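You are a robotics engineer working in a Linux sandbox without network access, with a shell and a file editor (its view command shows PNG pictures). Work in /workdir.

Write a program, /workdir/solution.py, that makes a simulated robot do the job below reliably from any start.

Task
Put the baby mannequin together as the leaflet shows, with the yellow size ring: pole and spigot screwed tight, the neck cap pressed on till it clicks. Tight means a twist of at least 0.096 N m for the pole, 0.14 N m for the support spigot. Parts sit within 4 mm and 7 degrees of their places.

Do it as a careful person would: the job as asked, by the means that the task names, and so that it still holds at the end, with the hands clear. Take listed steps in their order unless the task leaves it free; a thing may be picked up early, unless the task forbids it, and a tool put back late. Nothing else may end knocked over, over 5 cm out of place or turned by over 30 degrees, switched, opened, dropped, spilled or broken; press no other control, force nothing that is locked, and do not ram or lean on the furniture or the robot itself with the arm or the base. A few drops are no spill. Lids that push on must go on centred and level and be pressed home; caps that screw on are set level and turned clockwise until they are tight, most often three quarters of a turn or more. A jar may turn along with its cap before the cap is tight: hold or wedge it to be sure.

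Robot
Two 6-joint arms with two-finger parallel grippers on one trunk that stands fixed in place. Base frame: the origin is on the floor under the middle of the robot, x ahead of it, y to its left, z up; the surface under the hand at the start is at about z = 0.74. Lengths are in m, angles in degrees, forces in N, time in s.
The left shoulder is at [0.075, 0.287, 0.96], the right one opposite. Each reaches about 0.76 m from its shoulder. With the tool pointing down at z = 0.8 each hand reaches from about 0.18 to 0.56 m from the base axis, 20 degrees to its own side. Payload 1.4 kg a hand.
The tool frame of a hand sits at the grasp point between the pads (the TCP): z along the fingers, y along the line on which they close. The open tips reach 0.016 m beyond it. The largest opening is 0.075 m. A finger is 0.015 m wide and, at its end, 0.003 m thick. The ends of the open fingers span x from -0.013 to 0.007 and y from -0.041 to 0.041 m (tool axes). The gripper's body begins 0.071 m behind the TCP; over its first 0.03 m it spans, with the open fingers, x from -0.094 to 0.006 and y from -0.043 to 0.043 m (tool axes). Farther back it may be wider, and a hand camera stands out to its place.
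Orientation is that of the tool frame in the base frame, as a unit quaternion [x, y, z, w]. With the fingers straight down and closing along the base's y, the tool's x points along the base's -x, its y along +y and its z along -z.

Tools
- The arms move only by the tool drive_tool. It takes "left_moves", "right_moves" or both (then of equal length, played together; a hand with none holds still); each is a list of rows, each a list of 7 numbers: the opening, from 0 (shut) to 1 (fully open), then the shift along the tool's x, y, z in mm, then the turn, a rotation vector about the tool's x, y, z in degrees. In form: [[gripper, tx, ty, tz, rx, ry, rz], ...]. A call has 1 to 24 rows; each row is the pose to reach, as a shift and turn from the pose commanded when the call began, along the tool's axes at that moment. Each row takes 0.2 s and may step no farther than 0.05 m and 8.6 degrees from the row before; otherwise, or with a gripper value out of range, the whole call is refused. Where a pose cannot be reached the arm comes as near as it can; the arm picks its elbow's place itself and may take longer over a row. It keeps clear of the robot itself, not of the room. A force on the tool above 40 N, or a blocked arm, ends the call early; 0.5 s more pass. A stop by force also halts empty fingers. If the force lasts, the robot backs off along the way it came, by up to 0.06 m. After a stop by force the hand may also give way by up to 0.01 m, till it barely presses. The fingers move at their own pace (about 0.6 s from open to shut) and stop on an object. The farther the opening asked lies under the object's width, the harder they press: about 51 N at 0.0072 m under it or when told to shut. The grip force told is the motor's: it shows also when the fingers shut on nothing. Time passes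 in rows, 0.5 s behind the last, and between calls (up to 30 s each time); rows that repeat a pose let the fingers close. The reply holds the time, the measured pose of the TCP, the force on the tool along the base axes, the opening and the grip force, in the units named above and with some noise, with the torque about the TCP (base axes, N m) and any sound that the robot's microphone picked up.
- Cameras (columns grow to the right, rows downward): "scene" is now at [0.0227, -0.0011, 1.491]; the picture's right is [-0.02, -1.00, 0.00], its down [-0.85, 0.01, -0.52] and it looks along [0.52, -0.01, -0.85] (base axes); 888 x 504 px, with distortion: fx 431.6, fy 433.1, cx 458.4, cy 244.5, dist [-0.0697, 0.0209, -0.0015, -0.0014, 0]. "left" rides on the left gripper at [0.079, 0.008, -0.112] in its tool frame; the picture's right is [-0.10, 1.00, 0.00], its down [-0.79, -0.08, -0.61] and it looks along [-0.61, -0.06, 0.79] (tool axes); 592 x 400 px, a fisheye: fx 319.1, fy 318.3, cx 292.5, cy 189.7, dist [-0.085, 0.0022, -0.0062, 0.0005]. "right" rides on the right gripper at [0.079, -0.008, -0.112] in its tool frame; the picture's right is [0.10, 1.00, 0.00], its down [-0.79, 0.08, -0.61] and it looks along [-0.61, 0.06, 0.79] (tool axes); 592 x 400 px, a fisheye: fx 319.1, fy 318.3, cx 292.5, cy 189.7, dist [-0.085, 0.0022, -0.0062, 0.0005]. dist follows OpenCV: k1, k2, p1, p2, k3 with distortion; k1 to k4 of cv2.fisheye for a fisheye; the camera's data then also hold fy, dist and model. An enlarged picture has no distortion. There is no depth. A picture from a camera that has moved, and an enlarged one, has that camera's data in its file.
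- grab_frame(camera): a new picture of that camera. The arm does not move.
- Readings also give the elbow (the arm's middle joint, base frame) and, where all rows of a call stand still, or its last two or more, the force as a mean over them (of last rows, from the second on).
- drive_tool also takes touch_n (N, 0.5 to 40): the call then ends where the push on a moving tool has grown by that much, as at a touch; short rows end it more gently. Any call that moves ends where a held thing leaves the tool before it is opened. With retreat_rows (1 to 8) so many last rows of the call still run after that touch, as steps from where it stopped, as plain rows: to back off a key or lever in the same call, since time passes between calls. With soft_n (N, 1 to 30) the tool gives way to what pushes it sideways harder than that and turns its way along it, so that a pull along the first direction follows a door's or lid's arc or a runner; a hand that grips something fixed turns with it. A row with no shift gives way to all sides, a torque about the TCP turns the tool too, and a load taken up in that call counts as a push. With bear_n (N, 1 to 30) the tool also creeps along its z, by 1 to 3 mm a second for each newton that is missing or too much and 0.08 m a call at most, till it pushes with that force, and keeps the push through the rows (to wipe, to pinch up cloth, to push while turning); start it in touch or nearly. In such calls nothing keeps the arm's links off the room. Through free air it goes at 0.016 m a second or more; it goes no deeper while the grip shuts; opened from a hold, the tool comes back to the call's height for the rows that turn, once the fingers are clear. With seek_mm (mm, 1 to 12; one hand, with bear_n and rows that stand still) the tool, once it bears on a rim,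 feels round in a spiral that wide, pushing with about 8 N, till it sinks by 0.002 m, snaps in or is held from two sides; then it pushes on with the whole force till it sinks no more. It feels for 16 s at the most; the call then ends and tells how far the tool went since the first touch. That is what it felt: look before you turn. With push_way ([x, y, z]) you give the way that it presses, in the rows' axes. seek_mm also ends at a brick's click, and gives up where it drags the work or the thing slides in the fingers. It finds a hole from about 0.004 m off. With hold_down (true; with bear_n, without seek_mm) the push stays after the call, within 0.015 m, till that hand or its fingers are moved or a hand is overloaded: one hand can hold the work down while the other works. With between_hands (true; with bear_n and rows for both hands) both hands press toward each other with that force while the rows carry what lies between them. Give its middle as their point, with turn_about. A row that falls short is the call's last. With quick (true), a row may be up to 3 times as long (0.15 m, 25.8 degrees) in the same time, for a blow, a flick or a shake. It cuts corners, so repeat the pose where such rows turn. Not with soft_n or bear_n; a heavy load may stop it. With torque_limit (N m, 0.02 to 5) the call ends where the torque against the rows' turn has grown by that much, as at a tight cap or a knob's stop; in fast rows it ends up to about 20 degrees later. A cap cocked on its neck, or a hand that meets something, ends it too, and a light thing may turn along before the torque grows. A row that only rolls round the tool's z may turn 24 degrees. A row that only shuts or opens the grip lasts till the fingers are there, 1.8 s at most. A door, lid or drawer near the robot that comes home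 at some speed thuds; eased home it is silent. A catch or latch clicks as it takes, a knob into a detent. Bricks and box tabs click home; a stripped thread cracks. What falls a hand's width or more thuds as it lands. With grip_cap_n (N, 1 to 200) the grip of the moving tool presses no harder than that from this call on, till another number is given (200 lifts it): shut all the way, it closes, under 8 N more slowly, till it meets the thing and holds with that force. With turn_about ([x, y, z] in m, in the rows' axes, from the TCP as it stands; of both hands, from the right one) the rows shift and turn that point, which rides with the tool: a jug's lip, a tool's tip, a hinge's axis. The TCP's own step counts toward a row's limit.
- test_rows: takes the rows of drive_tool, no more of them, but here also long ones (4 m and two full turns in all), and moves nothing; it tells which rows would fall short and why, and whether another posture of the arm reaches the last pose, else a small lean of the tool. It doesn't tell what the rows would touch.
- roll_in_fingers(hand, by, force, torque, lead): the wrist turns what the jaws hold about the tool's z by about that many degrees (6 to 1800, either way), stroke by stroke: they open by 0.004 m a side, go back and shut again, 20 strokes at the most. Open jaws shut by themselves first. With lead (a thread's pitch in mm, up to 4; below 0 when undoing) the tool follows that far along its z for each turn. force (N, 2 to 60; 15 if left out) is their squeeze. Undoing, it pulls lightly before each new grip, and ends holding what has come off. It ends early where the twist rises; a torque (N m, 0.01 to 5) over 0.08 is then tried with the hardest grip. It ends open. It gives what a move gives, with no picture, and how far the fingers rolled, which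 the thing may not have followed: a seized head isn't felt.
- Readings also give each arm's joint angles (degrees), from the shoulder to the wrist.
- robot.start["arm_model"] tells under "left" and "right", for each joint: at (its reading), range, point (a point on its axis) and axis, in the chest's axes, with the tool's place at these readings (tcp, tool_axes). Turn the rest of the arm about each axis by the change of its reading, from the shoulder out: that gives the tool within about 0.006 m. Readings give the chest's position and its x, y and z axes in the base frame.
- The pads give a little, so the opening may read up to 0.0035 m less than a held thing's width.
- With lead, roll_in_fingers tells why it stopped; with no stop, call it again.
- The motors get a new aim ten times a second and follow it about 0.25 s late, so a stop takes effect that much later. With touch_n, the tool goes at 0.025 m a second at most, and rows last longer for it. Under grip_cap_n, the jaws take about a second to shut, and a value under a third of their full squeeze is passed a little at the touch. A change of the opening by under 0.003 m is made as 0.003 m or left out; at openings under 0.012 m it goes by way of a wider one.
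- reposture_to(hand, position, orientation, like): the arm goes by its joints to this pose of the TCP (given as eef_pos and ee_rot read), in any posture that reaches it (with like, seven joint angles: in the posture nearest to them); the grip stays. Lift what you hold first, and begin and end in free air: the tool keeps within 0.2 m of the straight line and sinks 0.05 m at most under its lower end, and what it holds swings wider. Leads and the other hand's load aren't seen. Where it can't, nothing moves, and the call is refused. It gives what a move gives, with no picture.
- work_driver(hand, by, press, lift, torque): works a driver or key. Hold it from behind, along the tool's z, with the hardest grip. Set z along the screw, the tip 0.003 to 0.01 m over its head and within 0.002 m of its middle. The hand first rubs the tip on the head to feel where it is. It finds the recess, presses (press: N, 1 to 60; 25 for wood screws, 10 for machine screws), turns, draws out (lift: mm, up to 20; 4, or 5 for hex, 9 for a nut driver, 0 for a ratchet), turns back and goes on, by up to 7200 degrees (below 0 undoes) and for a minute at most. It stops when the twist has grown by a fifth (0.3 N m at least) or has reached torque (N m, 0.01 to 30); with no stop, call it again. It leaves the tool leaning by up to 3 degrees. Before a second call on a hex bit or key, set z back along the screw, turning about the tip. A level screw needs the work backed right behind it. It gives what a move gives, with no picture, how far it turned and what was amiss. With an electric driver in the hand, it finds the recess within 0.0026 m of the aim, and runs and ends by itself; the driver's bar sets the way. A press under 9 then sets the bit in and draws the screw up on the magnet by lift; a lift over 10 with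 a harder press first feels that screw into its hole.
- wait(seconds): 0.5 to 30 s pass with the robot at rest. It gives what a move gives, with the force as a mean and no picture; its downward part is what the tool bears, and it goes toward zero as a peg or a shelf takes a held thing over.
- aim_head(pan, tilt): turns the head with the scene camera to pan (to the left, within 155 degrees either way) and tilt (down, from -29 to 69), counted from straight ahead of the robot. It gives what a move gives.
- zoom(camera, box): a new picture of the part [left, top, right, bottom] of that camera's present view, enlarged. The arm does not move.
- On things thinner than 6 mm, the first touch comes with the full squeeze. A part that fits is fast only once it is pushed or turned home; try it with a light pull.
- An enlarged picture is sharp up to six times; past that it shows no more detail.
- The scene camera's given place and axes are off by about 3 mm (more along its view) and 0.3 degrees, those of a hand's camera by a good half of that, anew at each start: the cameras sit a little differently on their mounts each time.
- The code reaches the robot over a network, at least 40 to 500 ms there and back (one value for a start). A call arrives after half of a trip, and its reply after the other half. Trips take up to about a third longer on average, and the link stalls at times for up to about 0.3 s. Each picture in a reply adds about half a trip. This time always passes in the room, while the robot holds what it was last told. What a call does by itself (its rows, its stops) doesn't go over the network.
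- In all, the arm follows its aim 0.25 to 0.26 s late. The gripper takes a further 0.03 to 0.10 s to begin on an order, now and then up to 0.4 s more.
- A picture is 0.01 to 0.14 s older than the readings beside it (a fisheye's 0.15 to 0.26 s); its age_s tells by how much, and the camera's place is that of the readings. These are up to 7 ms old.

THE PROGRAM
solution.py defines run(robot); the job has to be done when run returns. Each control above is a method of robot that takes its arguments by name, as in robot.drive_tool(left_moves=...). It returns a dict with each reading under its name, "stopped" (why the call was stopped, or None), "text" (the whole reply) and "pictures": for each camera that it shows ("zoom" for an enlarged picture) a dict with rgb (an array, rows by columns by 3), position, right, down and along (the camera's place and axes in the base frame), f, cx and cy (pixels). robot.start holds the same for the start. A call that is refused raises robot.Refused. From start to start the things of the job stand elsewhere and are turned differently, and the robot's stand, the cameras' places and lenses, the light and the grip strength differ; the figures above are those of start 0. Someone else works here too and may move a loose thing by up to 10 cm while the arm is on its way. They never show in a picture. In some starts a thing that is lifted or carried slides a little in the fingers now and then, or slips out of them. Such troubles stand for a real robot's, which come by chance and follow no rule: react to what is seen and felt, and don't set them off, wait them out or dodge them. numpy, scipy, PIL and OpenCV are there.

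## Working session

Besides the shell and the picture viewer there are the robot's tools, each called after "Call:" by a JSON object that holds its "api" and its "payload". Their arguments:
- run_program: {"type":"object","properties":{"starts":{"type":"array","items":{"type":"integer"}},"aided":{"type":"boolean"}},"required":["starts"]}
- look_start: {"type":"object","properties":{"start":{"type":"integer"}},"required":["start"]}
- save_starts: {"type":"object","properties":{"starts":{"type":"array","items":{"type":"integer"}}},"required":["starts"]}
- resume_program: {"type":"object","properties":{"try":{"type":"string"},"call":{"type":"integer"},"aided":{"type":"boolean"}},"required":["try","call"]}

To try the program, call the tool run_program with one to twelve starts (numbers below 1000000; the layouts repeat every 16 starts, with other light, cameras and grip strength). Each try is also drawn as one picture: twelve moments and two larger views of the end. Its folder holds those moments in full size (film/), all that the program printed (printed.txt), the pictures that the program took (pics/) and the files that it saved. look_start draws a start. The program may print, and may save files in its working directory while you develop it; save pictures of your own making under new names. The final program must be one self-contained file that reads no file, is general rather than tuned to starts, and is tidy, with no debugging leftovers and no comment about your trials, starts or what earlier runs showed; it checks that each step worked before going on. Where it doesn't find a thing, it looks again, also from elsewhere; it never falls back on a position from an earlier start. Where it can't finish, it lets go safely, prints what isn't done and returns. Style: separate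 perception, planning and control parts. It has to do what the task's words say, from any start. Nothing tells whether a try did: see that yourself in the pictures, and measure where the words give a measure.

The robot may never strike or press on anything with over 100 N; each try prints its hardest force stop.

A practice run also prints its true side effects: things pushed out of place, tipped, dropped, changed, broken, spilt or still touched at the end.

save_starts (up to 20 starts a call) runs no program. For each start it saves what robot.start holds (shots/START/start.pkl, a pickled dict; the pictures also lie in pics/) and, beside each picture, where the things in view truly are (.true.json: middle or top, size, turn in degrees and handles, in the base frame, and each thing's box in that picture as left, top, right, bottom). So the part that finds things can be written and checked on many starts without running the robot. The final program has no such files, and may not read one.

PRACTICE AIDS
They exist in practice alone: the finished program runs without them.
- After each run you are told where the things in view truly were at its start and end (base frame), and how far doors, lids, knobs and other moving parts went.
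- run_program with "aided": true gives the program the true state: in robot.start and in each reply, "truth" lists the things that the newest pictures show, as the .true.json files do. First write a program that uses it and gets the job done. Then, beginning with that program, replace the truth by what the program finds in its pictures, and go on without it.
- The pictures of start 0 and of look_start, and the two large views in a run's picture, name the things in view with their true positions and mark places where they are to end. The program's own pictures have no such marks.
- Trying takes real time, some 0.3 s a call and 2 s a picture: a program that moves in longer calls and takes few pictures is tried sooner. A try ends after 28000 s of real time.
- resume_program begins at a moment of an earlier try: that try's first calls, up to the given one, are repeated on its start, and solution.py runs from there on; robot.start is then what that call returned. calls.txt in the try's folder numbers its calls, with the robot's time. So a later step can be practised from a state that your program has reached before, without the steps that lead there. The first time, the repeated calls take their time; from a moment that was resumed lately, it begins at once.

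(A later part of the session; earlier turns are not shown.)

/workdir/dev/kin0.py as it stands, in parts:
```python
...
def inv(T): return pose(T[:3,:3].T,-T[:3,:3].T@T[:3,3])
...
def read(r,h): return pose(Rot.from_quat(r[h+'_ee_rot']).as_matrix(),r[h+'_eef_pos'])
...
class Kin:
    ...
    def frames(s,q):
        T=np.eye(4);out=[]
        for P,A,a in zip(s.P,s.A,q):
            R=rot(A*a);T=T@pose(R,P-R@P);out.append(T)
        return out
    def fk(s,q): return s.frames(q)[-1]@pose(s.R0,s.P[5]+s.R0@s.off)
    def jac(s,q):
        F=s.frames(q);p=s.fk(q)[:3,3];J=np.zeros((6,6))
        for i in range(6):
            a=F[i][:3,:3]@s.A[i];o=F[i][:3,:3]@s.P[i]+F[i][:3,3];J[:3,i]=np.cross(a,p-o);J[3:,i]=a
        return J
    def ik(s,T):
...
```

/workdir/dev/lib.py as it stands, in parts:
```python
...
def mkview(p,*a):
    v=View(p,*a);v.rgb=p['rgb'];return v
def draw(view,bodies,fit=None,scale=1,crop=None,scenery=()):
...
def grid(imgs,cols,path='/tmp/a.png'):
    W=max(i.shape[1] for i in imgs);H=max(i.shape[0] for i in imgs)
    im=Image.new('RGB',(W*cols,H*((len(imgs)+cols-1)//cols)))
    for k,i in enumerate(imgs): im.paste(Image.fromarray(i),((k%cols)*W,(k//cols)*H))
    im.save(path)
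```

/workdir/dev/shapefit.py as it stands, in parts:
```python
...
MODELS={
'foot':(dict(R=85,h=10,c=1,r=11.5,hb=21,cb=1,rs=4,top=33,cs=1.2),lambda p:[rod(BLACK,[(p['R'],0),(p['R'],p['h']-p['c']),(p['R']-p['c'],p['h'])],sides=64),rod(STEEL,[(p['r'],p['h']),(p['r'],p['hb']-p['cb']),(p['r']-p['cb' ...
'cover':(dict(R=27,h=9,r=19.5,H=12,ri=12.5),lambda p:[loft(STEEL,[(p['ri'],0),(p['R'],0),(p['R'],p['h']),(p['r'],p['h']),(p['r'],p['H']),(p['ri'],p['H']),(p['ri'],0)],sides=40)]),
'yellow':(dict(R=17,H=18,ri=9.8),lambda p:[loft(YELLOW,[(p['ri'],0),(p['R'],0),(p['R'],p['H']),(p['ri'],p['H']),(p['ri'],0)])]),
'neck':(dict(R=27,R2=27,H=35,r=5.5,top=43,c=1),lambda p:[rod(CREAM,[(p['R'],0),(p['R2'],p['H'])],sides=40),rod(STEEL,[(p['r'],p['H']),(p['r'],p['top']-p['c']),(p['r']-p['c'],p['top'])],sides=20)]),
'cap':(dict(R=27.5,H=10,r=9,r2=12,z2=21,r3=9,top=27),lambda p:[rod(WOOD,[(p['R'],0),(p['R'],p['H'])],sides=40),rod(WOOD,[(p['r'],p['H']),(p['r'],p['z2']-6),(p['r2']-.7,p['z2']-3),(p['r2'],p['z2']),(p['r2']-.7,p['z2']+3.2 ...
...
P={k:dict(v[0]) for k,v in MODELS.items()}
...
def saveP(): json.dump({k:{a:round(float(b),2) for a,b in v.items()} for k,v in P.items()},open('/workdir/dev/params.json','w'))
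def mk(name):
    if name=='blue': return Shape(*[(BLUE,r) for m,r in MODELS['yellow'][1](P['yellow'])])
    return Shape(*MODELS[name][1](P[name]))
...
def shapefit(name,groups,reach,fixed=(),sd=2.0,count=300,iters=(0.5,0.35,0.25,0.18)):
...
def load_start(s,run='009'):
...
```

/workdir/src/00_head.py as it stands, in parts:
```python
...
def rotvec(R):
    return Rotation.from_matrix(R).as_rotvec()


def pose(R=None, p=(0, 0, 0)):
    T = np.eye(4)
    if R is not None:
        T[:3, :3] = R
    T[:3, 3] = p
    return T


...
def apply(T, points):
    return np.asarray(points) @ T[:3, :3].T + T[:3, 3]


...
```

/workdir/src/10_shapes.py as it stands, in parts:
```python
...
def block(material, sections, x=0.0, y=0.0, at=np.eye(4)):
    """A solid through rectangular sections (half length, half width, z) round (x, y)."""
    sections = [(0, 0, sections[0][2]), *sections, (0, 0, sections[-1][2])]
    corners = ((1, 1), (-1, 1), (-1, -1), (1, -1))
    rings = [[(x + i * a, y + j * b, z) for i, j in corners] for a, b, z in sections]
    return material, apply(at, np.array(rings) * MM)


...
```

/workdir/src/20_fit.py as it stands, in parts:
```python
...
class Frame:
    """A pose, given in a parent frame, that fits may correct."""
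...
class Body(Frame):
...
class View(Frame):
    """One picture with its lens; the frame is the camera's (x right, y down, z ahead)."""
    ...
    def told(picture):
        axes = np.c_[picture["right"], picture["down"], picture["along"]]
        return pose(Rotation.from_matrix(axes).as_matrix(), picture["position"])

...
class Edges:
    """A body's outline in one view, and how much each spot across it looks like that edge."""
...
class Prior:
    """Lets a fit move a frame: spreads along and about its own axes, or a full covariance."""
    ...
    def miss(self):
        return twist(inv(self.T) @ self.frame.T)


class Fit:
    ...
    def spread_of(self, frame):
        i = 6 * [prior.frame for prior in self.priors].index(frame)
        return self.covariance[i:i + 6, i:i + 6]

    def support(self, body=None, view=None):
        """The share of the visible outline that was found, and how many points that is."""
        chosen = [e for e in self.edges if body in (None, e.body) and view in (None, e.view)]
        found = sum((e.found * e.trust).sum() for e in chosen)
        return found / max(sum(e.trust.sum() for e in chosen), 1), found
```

View /tmp/a.png

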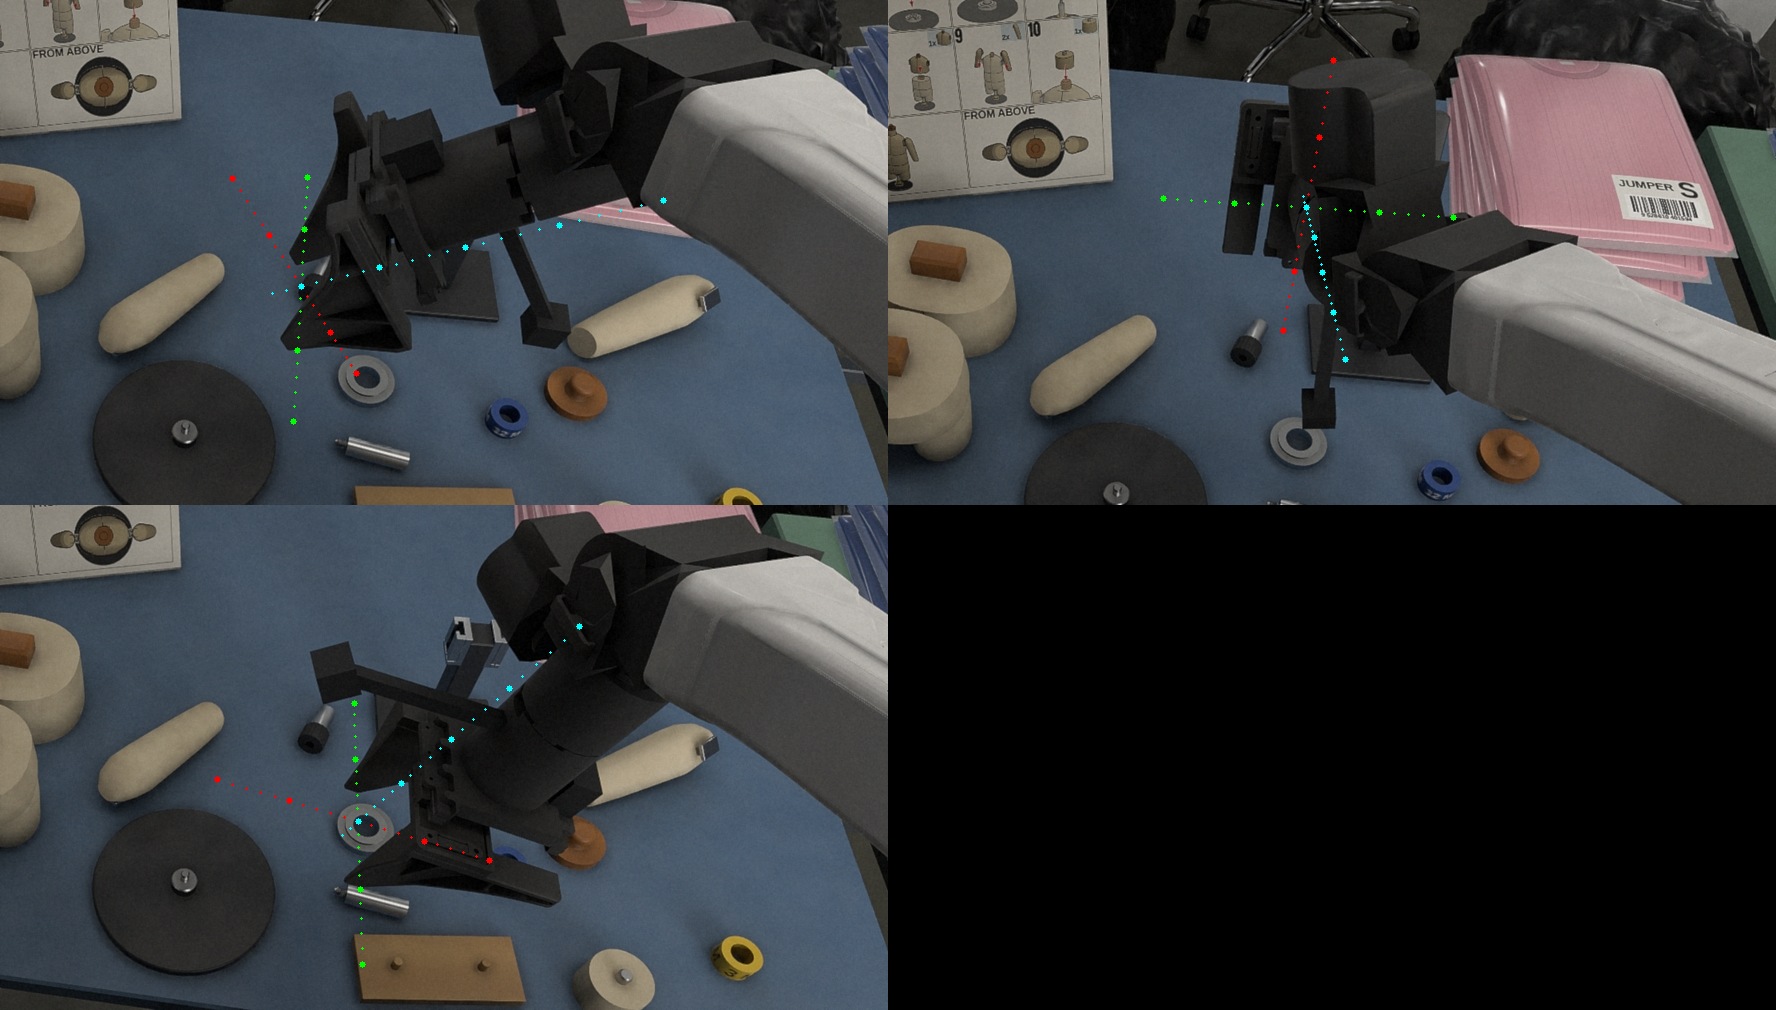

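```bash
cd /workdir; cat >> dev/shapefit.py <<'EOF'
def prism(material,secs,sg=1):
    "secs: (x0,x1,y0,y1,z)"
    rings=[[(x1,y1,z),(x0,y1,z),(x0,y0,z),(x1,y0,z)] for x0,x1,y0,y1,z in secs]
    rings=[[np.mean(rings[0],0)]*4]+rings+[[np.mean(rings[-1],0)]*4]
    r=np.array(rings,float)*MM
    if sg<0: r=(r*[1,-1,1])[:,::-1]
    return material,r
def gripper(p,w=75):
    out=[]
    for sg in(1,-1):
        out.append(prism(BLACK,[(p[f'l{i}'],p[f'h{i}'],w/2,w/2+p[f't{i}'],p[f'z{i}']) for i in range(6)],sg))
    return out+[box(BLACK,(-94,p['bx']),(-43,43),(-85,p['bz']))]
MODELS['grip']=(dict(z0=-68,l0=-94,h0=6,t0=26,z1=-56,l1=-94,h1=6,t1=26,z2=-42,l2=-45,h2=6,t2=19,z3=-22,l3=-22,h3=6,t3=12,z4=0,l4=-12,h4=6,t4=6,z5=16,l5=-5,h5=3,t5=3,bx=0,bz=-68),gripper)
if 'grip' not in P:
    P['grip']=dict(MODELS['grip'][0]);P['grip'].update(json.load(open('/workdir/dev/params.json')).get('grip',{}))
def toolT(r,h): return pose(Rotation.from_quat(r[h+'_ee_rot']).as_matrix(),r[h+'_eef_pos'])
EOF
cat > /tmp/t.py <<'EOF'
exec(open('/workdir/dev/shapefit.py').read())
P['hip']['H']=110
OUT={}
for s in(16,21):
    cam,items,d=load_start(s,'010');up=[b for b in items if b.truth['tilt']==0]
    for b in up: b.prior=Prior(b,[.0004,.0004,.00005,1e-4,1e-4,.006])
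    sel=[b for b in up if b.name!='holder']
    cp=Prior(cam,[.004]*3+[.007]*3);f=Fit([b.view for b in up],up,[cp]+[b.prior for b in up],up,reach=.012);print(cp.miss())
    G=mk('grip');ims=[];res=[];t0=time.time()
    for h,q,r,fp,zp,name in d['h']:
        T=toolT(r,h);tool=Frame(T);v=mkview(fp,inv(T)@View.told(fp),tool);z=mkview(zp,v.T,tool)
        v.screens=z.screens=[Body('g',G,np.eye(4),tool)]
        pr=Prior(tool,[.006]*3+[.06]*3)
        f=Fit([v],sel,[pr],up,reach=.04,count=80);f=Fit([v,z],sel,[pr],up,reach=.003)
        m=pr.miss();res.append((h,q,r,tool.T.copy(),f.spread_of(tool),f.support()[0]))
        if s==16: print(h,m*[1e3,1e3,1e3,57.3,57.3,57.3],'%.2f'%f.support()[0],np.sqrt(np.diag(f.spread_of(tool)))*[1e3,1e3,1e3,57,57,57]) if len(res)%4==0 else 0
        ims.append(draw(v,sel,f))
    print(time.time()-t0,np.round([x[-1] for x in res],2))
    OUT[s]=dict(res=res,cam=cam.T,bodies=[(b.name,b.T) for b in up])
    if s==16: grid([draw(v,v.screens)]+ims[3::7][:5],3)
pickle.dump(OUT,open('dev/loc010.pkl','wb'))
EOF
export OMP_NUM_THREADS=1 OPENBLAS_NUM_THREADS=1; time python3 /tmp/t.py
```

```text
[ 0.001  0.002 -0.005  0.001 -0.001 -0.005]
left [-15.121   0.655  -2.477  -1.126   0.905  -1.655] 0.29 [0.149 0.19  0.245 0.058 0.041 0.033]
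left [ 2.158 -2.773  4.872  2.187  1.284 -2.579] 0.67 [0.243 0.18  0.184 0.044 0.066 0.029]
left [ 0.971 -1.555  1.201  2.38  -0.236 -2.97 ] 0.71 [0.087 0.085 0.106 0.023 0.03  0.02 ]
left [-0.456 -2.595 -0.398  1.242  2.238 -2.587] 0.72 [0.231 0.169 0.149 0.043 0.059 0.025]
left [ 0.654 -0.119  2.693  2.437  1.059 -2.845] 0.71 [0.218 0.152 0.172 0.036 0.056 0.025]
left [ 1.756  0.955  1.266  1.017  2.126 -2.629] 0.71 [0.101 0.113 0.099 0.026 0.028 0.018]
right [ 0.435 -5.122  1.423  0.397  3.113  2.13 ] 0.69 [0.177 0.166 0.177 0.03  0.052 0.019]
right [-0.486 -3.213 -2.248 -0.656  2.504  2.776] 0.69 [0.192 0.147 0.183 0.034 0.062 0.017]
right [ 5.205  0.254  5.207 -2.109  2.623  1.33 ] 0.65 [0.219 0.3   0.368 0.098 0.061 0.034]
right [ 8.62   3.672  6.889 -2.726  1.912  1.114] 0.71 [0.247 0.255 0.125 0.055 0.056 0.021]
right [-5.493 -3.367  1.142  2.092  1.874  2.296] 0.71 [0.189 0.182 0.173 0.045 0.056 0.02 ]
right [-1.909 -1.279  5.322  2.755 -1.137  2.629] 0.69 [0.291 0.337 0.149 0.081 0.073 0.03 ]
right [-0.296  0.559  3.338  3.334 -0.495  2.032] 0.71 [0.254 0.349 0.21  0.101 0.07  0.027]
10.070363521575928 [0.67 0.71 0.75 0.29 0.76 0.66 0.7  0.67 0.72 0.71 0.72 0.71 0.68 0.75 0.71 0.72 0.69 0.72 0.75 0.71 0.72 0.7  0.72 0.71 0.74 0.74 0.68 0.69 0.67 0.74 0.7  0.69 0.69
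 0.67 0.67 0.65 0.7  0.67 0.68 0.71 0.68 0.66 0.74 0.71 0.69 0.67 0.71 0.69 0.68 0.65 0.69 0.71]
[ 0.002  0.    -0.008  0.005 -0.001  0.002]
9.64602541923523 [0.8  0.77 0.8  0.68 0.76 0.77 0.77 0.75 0.74 0.8  0.81 0.77 0.76 0.78 0.81 0.77 0.71 0.71 0.75 0.72 0.74 0.74 0.78 0.77 0.72 0.76 0.67 0.72 0.72 0.72 0.71 0.69 0.69
 0.57 0.74 0.74 0.75 0.72 0.72 0.73 0.74 0.72 0.63 0.67 0.47 0.7  0.6  0.73 0.67 0.73 0.74 0.75]
real	0m22.939s
user	0m22.104s
sys	0m0.395s
```

View /tmp/a.png

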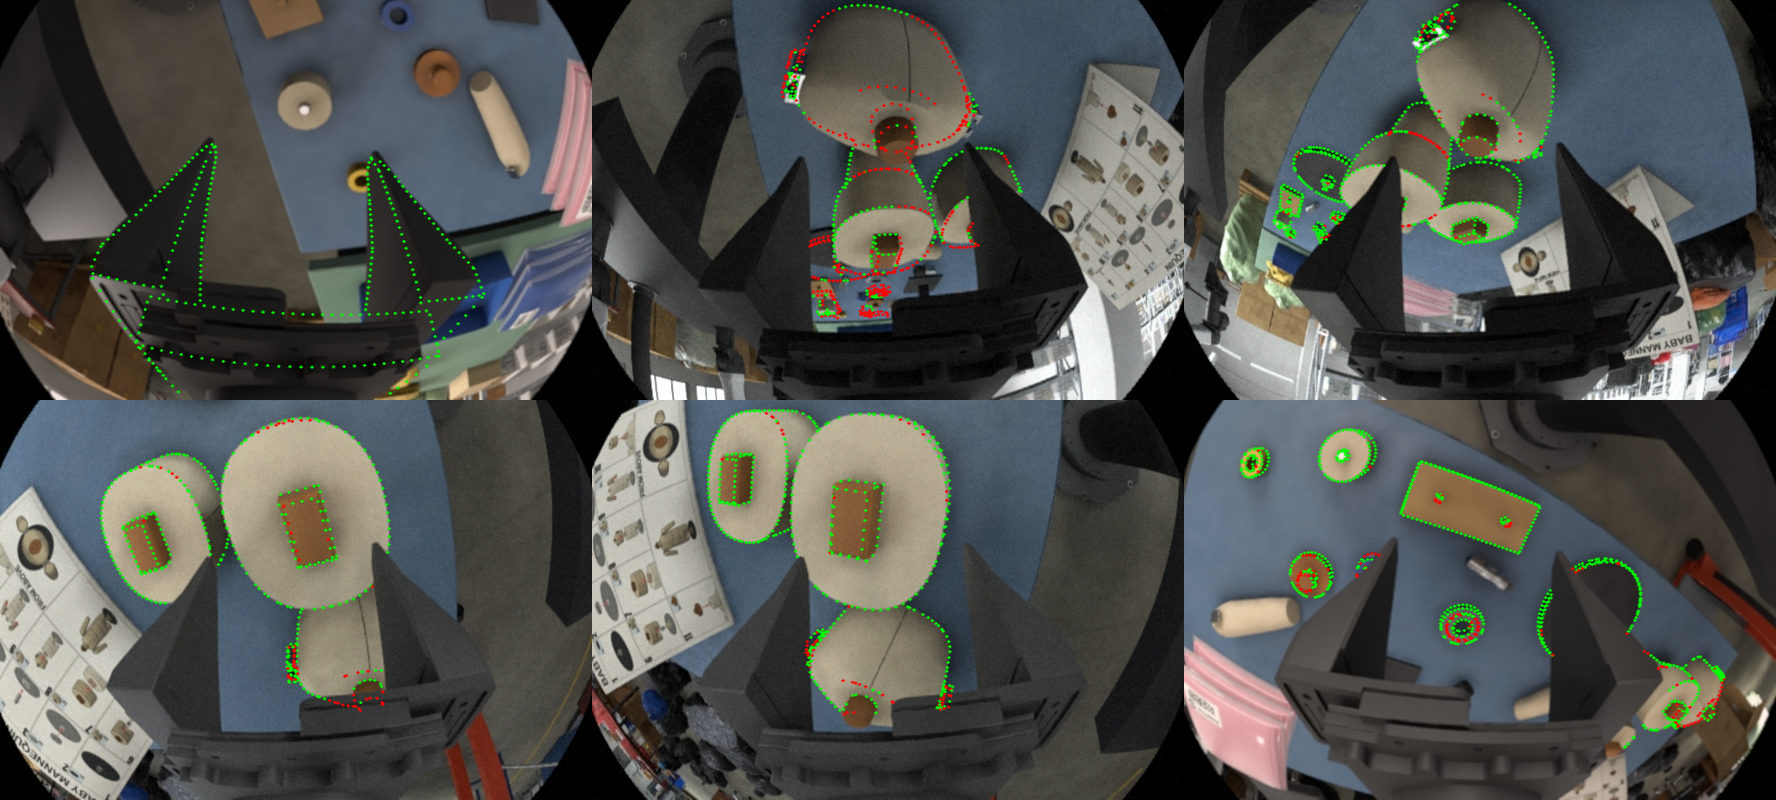

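```bash
cd /workdir; cat > /tmp/t.py <<'EOF'
exec(open('/workdir/dev/shapefit.py').read())
sys.path.insert(0,'dev');import kin0
OUT=pickle.load(open('dev/loc010.pkl','rb'));st=pickle.load(open('shots/0/start.pkl','rb'))
def grav(K,q):
    F=K.frames(q);ms=[(1,[.02,0,.13],1.4),(2,[-.02,0,.39],1.0),(3,[-.04,0,.55],.45),(4,[-.04,0,.583],.35)]
    pts=[(i,apply(F[i],K.base+p),m) for i,p,m in ms]+[(5,apply(K.fk(q),[-.044,0,-.085]),.6)]
    return np.array([sum(m*np.cross(p-apply(F[j],K.P[j]),[0,0,-9.81])@(F[j][:3,:3]@K.A[j]) for i,p,m in pts if i>=j) for j in range(6)])
img=np.full((4*240,6*290,3),255,np.uint8);k=0
for s in OUT:
  for h in HANDS:
    K=kin0.Kin(st,h);R=[x for x in OUT[s]['res'] if x[0]==h and x[-1]>.6]
    Q=np.array([K.ik(toolT(x[2],h)) for x in R]);E=np.degrees(np.array([K.ik(x[3]) for x in R])-Q);G=np.array([grav(K,q) for q in Q]);L=np.degrees(np.array([x[1] for x in R])-Q)
    print(s,h,E.mean(0),E.std(0))
    for j in range(6):
        ox,oy=j*290+145,k*240+120
        cv2.line(img,(ox-135,oy),(ox+135,oy),(0,0,0));cv2.line(img,(ox,oy-110),(ox,oy+110),(0,0,0))
        for g in(-1,1):cv2.line(img,(ox-135,oy+g*50),(ox+135,oy+g*50),(200,200,200))
        x=G[:,j] if 0<j<5 else Q[:,j]
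        if j in(1,2): x=x-x.mean()
        x=x/np.abs(x).max()
        for a,e,l in zip(x,E[:,j]-E[:,j].mean(),L[:,j]): cv2.circle(img,(int(ox+a*130),int(oy-e*50)),3,(255,0,0) if l>0 else (0,0,255),-1)
    k+=1
cv2.imwrite('/tmp/a.png',img)
EOF
python3 /tmp/t.py
```

```text
16 left [-1.198  1.453 -1.502  1.446 -2.156  1.609] [0.349 0.452 0.98  0.667 0.336 0.328]
16 right [-0.365  2.842 -2.812  3.027  0.06   1.88 ] [0.829 0.779 1.931 1.67  0.431 0.857]Traceback (most recent call last):
  File "/tmp/t.py", line 12, in <module>
    Q=np.array([K.ik(toolT(x[2],h)) for x in R]);E=np.degrees(np.array([K.ik(x[3]) for x in R])-Q);G=np.array([grav(K,q) for q in Q]);L=np.degrees(np.array([x[1] for x in R])-Q)
                                                              ~~~~~~~~^^^^^^^^^^^^^^^^^^^^^^^^^
ValueError: setting an array element with a sequence. The requested array has an inhomogeneous shape after 1 dimensions. The detected shape was (26,) + inhomogeneous part.
```

View /tmp/a.png

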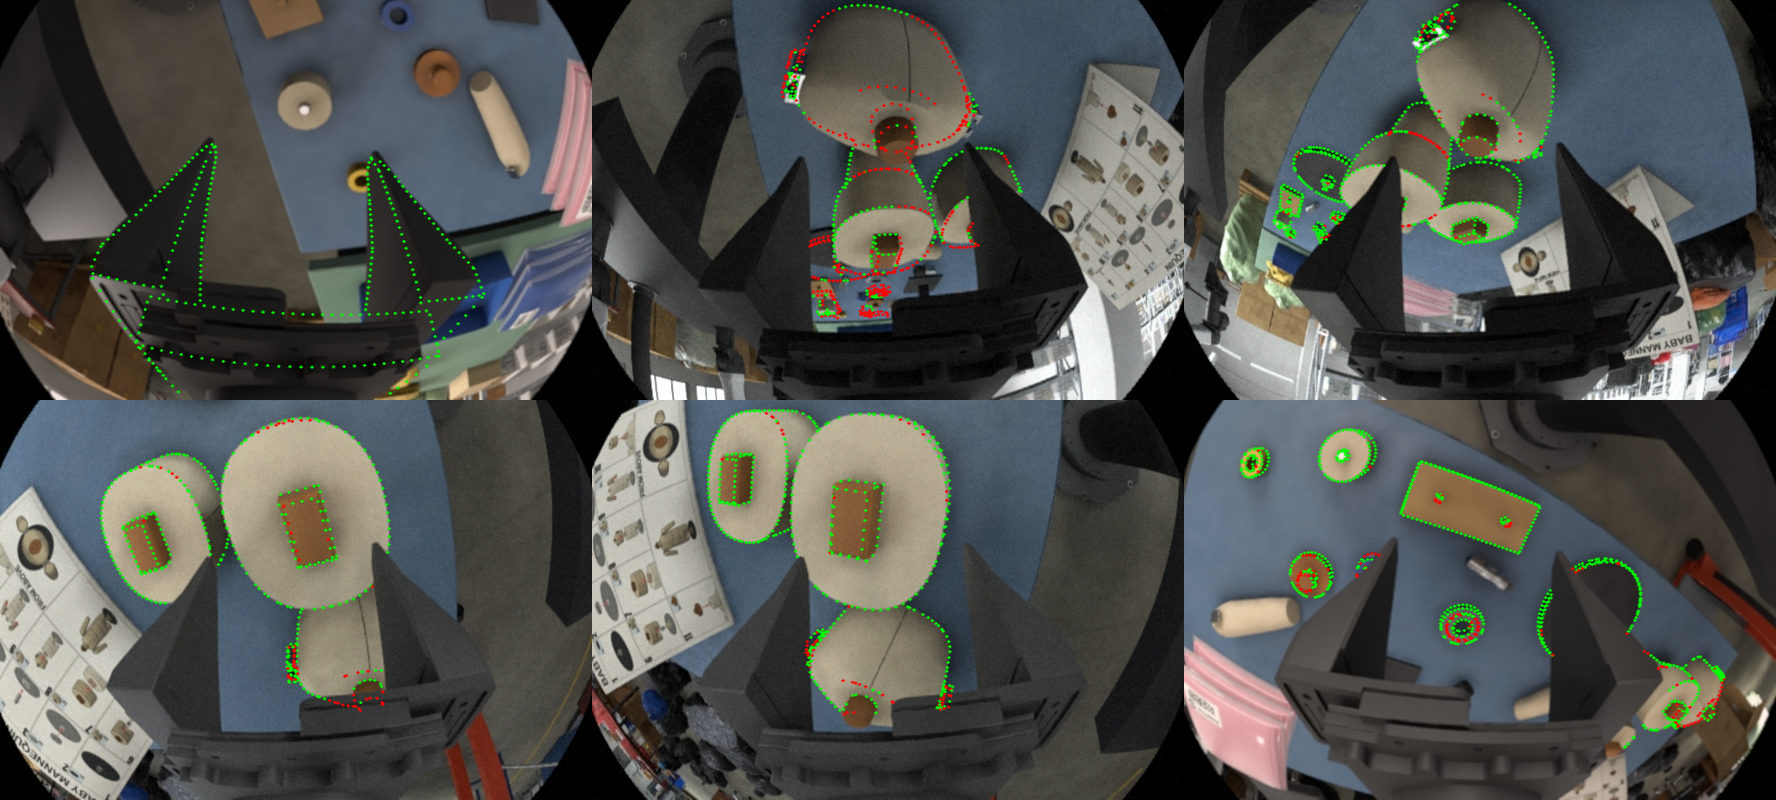

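```bash
cd /workdir; cat > dev/errfit.py <<'EOF'
exec(open('/workdir/dev/shapefit.py').read())
sys.path.insert(0,'dev');import kin0
OUT=pickle.load(open('dev/loc010.pkl','rb'));st=pickle.load(open('shots/0/start.pkl','rb'))
def grav(K,q):
    F=K.frames(q);ms=[(1,[.02,0,.13],1.4),(2,[-.02,0,.39],1.0),(3,[-.04,0,.55],.45),(4,[-.04,0,.583],.35)]
    pts=[(i,apply(F[i],K.base+p),m) for i,p,m in ms]+[(5,apply(K.fk(q),[-.044,0,-.085]),.6)]
    return np.array([sum(m*np.cross(p-apply(F[j],K.P[j]),[0,0,-9.81])@(F[j][:3,:3]@K.A[j]) for i,p,m in pts if i>=j) for j in range(6)])
def skew(v): return np.array([[0,-v[2],v[1]],[v[2],0,-v[0]],[-v[1],v[0],0]])
def feats(K,q,qc):
    J=K.jac(q);T=K.fk(q);g=grav(K,q);R=T[:3,:3];F=K.frames(q);Z=np.zeros((3,3))
    def link(i,P): 
        Ri=F[i][:3,:3] if i>=0 else np.eye(3);o=apply(F[i],P) if i>=0 else P
        return np.block([[Ri*.1,-skew(T[:3,3]-o)@Ri],[Z,Ri]])
    return dict(off=J*.03,mount=np.block([[R*.002,Z],[Z,R*.003]]),flex=J*g*np.array([0,.003,.003,.01,.01,.01]),gsign=J*np.tanh(g/.05)*.005,lash=J*np.sign(qc-q)*.005,
      sin=np.c_[J*np.sin(q),J*np.cos(q)]*.01,sin2=np.c_[J*np.sin(2*q),J*np.cos(2*q)]*.005,base=link(-1,K.base)*.01,links=np.concatenate([link(i,K.P[i+1]) for i in range(5)],1)*.01,toolrot=np.r_[Z,R]*.03,worldrot=np.r_[Z,np.eye(3)]*.03,lin=J*q*.01)
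D=[]
for s in OUT:
  for h in HANDS:
    K=kin0.Kin(st,h);R=[x for x in OUT[s]['res'] if x[0]==h and x[-1]>.62];rows=[]
    for x in R:
        q=np.radians(np.delete(x[2][h+'_joint angles'],2));T=toolT(x[2],h)
        rows.append((feats(K,q,x[1]),np.r_[x[3][:3,3]-T[:3,3],rotvec(x[3][:3,:3]@T[:3,:3].T)]))
    D.append(rows)
sg=np.array([.0006]*3+[.002]*3)
def test(names,show=False):
    out=[]
    for rows in D:
        A=np.array([np.concatenate([f[n] for n in names],1)/sg[:,None] for f,e in rows]);y=np.array([e/sg for f,e in rows]);res=[]
        H=np.einsum('nij,nik->jk',A,A)+np.eye(A.shape[2]);g=np.einsum('nij,ni->j',A,y)
        for a,b in zip(A,y): res.append((b-a@np.linalg.solve(H-a.T@a,g-a.T@b))*sg)
        res=np.array(res);out+=[np.sqrt((res[:,:3]**2).sum(1).mean())*1e3,np.sqrt((res[:,3:]**2).sum(1).mean())*57.3]
        if show:
            x=np.linalg.solve(H,g);i=0
            for n in names: m=rows[0][0][n].shape[1];print('   ',n,np.round(x[i:i+m],2));i+=m
    print(names,np.round(out,2))
if __name__=='__main__':
  test(['mount']);test(['off','mount'])
  for n in ('flex','gsign','lash','sin','sin2','base','links','toolrot','worldrot','lin'): test(['off','mount',n])
  test(['off','mount','flex','gsign','lash','sin','base','links'])
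EOF
python3 dev/errfit.py
```

```text
['mount'] [ 4.46  2.31  7.    3.09  4.39  2.39 10.19  4.96]
['off', 'mount'] [3.65 0.46 6.91 0.6  4.27 0.58 7.26 0.62]
['off', 'mount', 'flex'] [3.04 0.47 6.28 0.65 3.91 0.64 6.61 0.62]
['off', 'mount', 'gsign'] [3.54 0.46 6.81 0.57 4.25 0.6  7.33 0.66]
['off', 'mount', 'lash'] [3.07 0.54 6.31 0.7  4.15 0.63 6.93 0.65]
['off', 'mount', 'sin'] [2.15 0.54 5.01 0.84 3.17 0.7  4.45 0.82]
['off', 'mount', 'sin2'] [1.98 0.52 4.99 0.83 3.33 0.7  4.5  0.82]
['off', 'mount', 'base'] [1.6  0.32 1.88 0.47 1.68 0.34 2.54 0.47]
['off', 'mount', 'links'] [2.39 0.46 6.02 0.62 3.58 0.65 5.51 0.55]
['off', 'mount', 'toolrot'] [3.65 0.46 6.91 0.6  4.27 0.58 7.26 0.62]
['off', 'mount', 'worldrot'] [3.79 0.4  6.9  0.67 4.56 0.51 7.21 0.57]
['off', 'mount', 'lin'] [2.11 0.51 5.06 0.84 3.12 0.7  4.44 0.78]
['off', 'mount', 'flex', 'gsign', 'lash', 'sin', 'base', 'links'] [0.93 0.17 1.49 0.35 1.19 0.26 2.17 0.43]
```

```bash
cd /workdir; sed -i 's/,lin=J\*q\*.01)/,lin=J*q*.01,wt=np.r_[np.eye(3),Z]*.03,tt=np.r_[R,Z]*.02)/' dev/errfit.py; python3 - <<'EOF'
__name__='x';exec(open('dev/errfit.py').read())
b=['off','mount','wt']
test(b,True);test(['off','mount','tt'])
for n in ('flex','gsign','lash','sin','base','links','tt','lin'): test(b+[n])
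test(b+['flex','lash']);test(b+['gsign','lash']);test(b+['flex','gsign','lash'],True);test(b+['flex','gsign','lash','tt'])
EOF
```

```text
    off [-0.4  -0.12  0.49  0.51 -1.25  1.24]
    mount [-0.05  0.1  -0.31 -0.53 -0.25 -0.13]
    wt [ 0.25  0.11 -0.  ]
    off [-0.03 -0.14  0.22  1.8   0.06  1.25]
    mount [-1.05 -0.06 -1.46 -0.34 -0.83  0.13]
    wt [ 0.44 -0.03 -0.2 ]
    off [ 0.11  0.31 -0.19  1.2   0.35 -1.9 ]
    mount [ 1.39  0.97 -1.99  0.35 -0.8   0.13]
    wt [ 0.22 -0.07 -0.02]
    off [-0.18 -0.18 -0.    2.83 -1.2   0.66]
    mount [ 0.31  0.84 -0.14 -0.98 -0.7   0.01]
    wt [ 0.63 -0.17 -0.28]
['off', 'mount', 'wt'] [1.58 0.45 1.92 0.58 2.18 0.57 2.54 0.5 ]
['off', 'mount', 'tt'] [3.65 0.46 6.92 0.6  4.27 0.58 7.26 0.62]
['off', 'mount', 'wt', 'flex'] [1.53 0.43 2.03 0.51 2.14 0.58 2.53 0.48]
['off', 'mount', 'wt', 'gsign'] [1.48 0.45 1.98 0.53 2.11 0.59 2.51 0.49]
['off', 'mount', 'wt', 'lash'] [1.08 0.42 1.6  0.56 2.05 0.57 2.22 0.45]
['off', 'mount', 'wt', 'sin'] [1.58 0.45 2.1  0.54 1.98 0.58 2.63 0.46]
['off', 'mount', 'wt', 'base'] [1.57 0.33 1.79 0.47 1.68 0.34 2.37 0.46]
['off', 'mount', 'wt', 'links'] [1.47 0.44 2.   0.59 2.2  0.62 2.44 0.52]
['off', 'mount', 'wt', 'tt'] [1.58 0.45 1.93 0.58 2.18 0.57 2.54 0.5 ]
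['off', 'mount', 'wt', 'lin'] [1.47 0.43 2.01 0.53 1.98 0.57 2.6  0.48]
['off', 'mount', 'wt', 'flex', 'lash'] [1.01 0.4  1.64 0.49 2.   0.56 2.23 0.48]
['off', 'mount', 'wt', 'gsign', 'lash'] [1.01 0.42 1.71 0.53 2.   0.58 2.2  0.45]
    off [-0.39 -0.23 -0.03  0.74 -1.28  1.25]
    mount [ 0.06  0.08  0.13 -0.61  0.06 -0.13]
    wt [ 0.21  0.11 -0.03]
    flex [ 0.    0.31  0.23  0.63 -3.1   0.  ]
    gsign [ 0.   -0.04 -0.    0.05  0.5   0.  ]
    lash [-0.43 -0.25  0.28 -0.19 -0.4  -0.24]
    off [-0.08 -0.51  0.61  1.56  0.06  1.24]
    mount [-1.14 -0.01 -0.43 -0.07 -0.78  0.12]
    wt [ 0.45 -0.02 -0.09]
    flex [ 0.    0.46 -0.34  1.42 -0.65  0.  ]
    gsign [ 0.   -0.08  0.1   0.18 -0.57  0.  ]
    lash [-0.53 -0.59 -0.07 -0.14 -0.6  -0.21]
    off [ 0.11 -0.09 -0.21  1.41  0.34 -1.91]
    mount [ 1.33  0.94 -2.04  0.41 -0.8   0.13]
    wt [ 0.27 -0.06 -0.09]
    flex [ 0.    0.28 -0.03  0.27 -2.56 -0.  ]
    gsign [ 0.   -0.01 -0.03  0.25  0.63 -0.  ]
    lash [-0.41  0.01 -0.02 -0.4  -0.16 -0.36]
    off [-0.18 -0.08  0.17  2.89 -1.2   0.68]
    mount [ 0.25  0.93  0.92 -0.96 -0.29  0.01]
    wt [ 0.59 -0.18 -0.23]
    flex [ 0.   -0.02 -0.85  0.85  0.35  0.  ]
    gsign [ 0.   -0.01  0.03  0.34  0.5   0.  ]
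    lash [-0.4  -0.25 -0.03 -0.36  0.02 -0.2 ]
['off', 'mount', 'wt', 'flex', 'gsign', 'lash'] [1.05 0.39 1.67 0.5  1.96 0.57 2.21 0.48]
['off', 'mount', 'wt', 'flex', 'gsign', 'lash', 'tt'] [1.06 0.39 1.67 0.5  1.96 0.57 2.21 0.48]
```

```bash
cd /workdir
cat > /tmp/t.py <<'EOF'
exec(open('/workdir/dev/shapefit.py').read())
P['hip']['H']=110
OUT=pickle.load(open('dev/loc010.pkl','rb'));W={}
FIX=dict(foot=['R','top'],cover=['R','H'],yellow=['R','H'],neck=['top'],cap=['R','top'],board=['a','b','top'],holder=['a','b','sz'],waist=['th'],hip=['th'],chest=['top'])
G=mk('grip')
for s in OUT:
    cam,items,d=load_start(s,'010');up=[b for b in items if b.truth['tilt']==0];cp=Prior(cam,[.004]*3+[.007]*3);cam.T=OUT[s]['cam']
    for b,(n,T) in zip(up,OUT[s]['bodies']): b.prior=Prior(b,[.0003,.0003,.00005,1e-4,1e-4,.006])
    hv=[]
    for (h,q,r,fp,zp,name),x in zip(d['h'],OUT[s]['res']):
        if x[-1]<.62: continue
        T=toolT(r,h);tool=Frame(x[3]);v=mkview(fp,inv(T)@View.told(fp),tool);z=mkview(zp,v.T,tool);v.screens=z.screens=[Body('g',G,np.eye(4),tool)]
        hv.append((tool,v,z,h,q,r))
    W[s]=(cam,cp,up,hv)
for k,reach in enumerate((.005,.003,.002,.0015,.001)):
    for n in FIX:
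        r=shapefit(n,[([b.view]+[x[2] for x in hv],b,[b.prior],up) for cam,cp,up,hv in W.values() for b in up if b.name==n],reach if n in('hip','chest','waist') else min(reach,.0015),FIX[n],sd=1,count=300,iters=(.4,.25))
        if k==4: print(r)
    for s,(cam,cp,up,hv) in W.items():
        sel=[b for b in up if b.name!='holder'];Fit([b.view for b in up],up,[cp],up,reach=.002);res=[]
        for tool,v,z,h,q,r in hv:
            f=Fit([v,z],sel,[Prior(tool,[.006]*3+[.06]*3)],up,reach=.003);res.append((h,q,r,tool.T.copy(),f.spread_of(tool),f.support()[0]))
        OUT[s]['res2']=res;OUT[s]['cam2']=cam.T;OUT[s]['bodies2']=[(b.name,b.T) for b in up]
saveP();pickle.dump(OUT,open('dev/loc010.pkl','wb'))
ims=[]
for n in('chest','hip'):
  c=[]
  for cam,cp,up,hv in W.values():
    b=[b for b in up if b.name==n][0];print(n,b.prior.miss()*1e3)
    for x in hv:
        e=Edges(x[2],b,up,.002,300);c.append((e.count,x[2],b,up))
  c.sort(key=lambda x:-x[0]);ims+=[draw(v,[b],scenery=up) for _,v,b,up in c[:6:2]]
grid(ims,3)
EOF
export OMP_NUM_THREADS=1 OPENBLAS_NUM_THREADS=1; time python3 /tmp/t.py
```

```text
foot sup 0.70 h=8.9 c=0.8 r=11.7 hb=20.0 cb=-0.0 rs=3.1 cs=0.1
cover sup 0.70 h=8.9 r=20.0 ri=12.4
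yellow sup 0.79 ri=9.1
neck sup 0.73 R=27.1 R2=26.8 H=34.1 r=5.9 c=1.4
cap sup 0.69 H=9.6 r=10.0 r2=12.2 z2=21.0 r3=10.3
board sup 0.76 h=11.1 x=38.0 r=3.8
holder sup 0.66 h=6.3 pa=11.4 pb=13.2 H=148.6 sx=16.1 gap=5.0 lip=2.8 w=14.2 sh=35.2 back=5.9 floor=3.7 in=8.3 op=4.0
waist sup 0.80 a0=75.1 b0=59.0 a1=74.7 b1=60.1 z1=25.0? a2=73.4 b2=59.2 z2=50.0? a3=72.3 b3=57.3 H=70.5 n=2.4 ta=25.0 tb=13.8 tc=4.3 td=2.8
hip sup 0.68 a0=77.7 b0=55.3 z0=61.9 a1=78.3 b1=58.1 z1=79.5 a3=75.3 b3=59.3 H=110.5 n=2.4 ta=25.1 tb=14.0 tc=4.3 td=2.9 lx=47.1 l0=28.9 l1=31.4 m0=32.8 m1=44.3
chest sup 0.74 a0=72.2 b0=57.2 a1=73.3 b1=55.4 z1=29.0? a2=74.4 b2=50.3 z2=60.0? a3=74.1 b3=43.2 z3=82.4 a4=69.4 b4=38.2 z4=95.4 a5=38.9 b5=28.1 H=115.4 n=2.4 r=14.9 c=4.2 d=2.8 sx=75.3 sz=84.8 gap=5.1 lip=2.8 w=13.9 sh=34.5 back=2.7 floor=3.8 in=8.6 op=4.7
chest [ 0.245 -1.294  0.229  0.05  -0.025 -3.527]
chest [ 1.142  1.047  0.146  0.057  0.045 -6.202]
hip [-1.308  0.082  0.07   0.018  0.036 -4.514]
hip [-0.865 -0.155  0.145  0.037  0.081  7.887]
real	1m29.401s
user	1m26.130s
sys	0m2.152s
```

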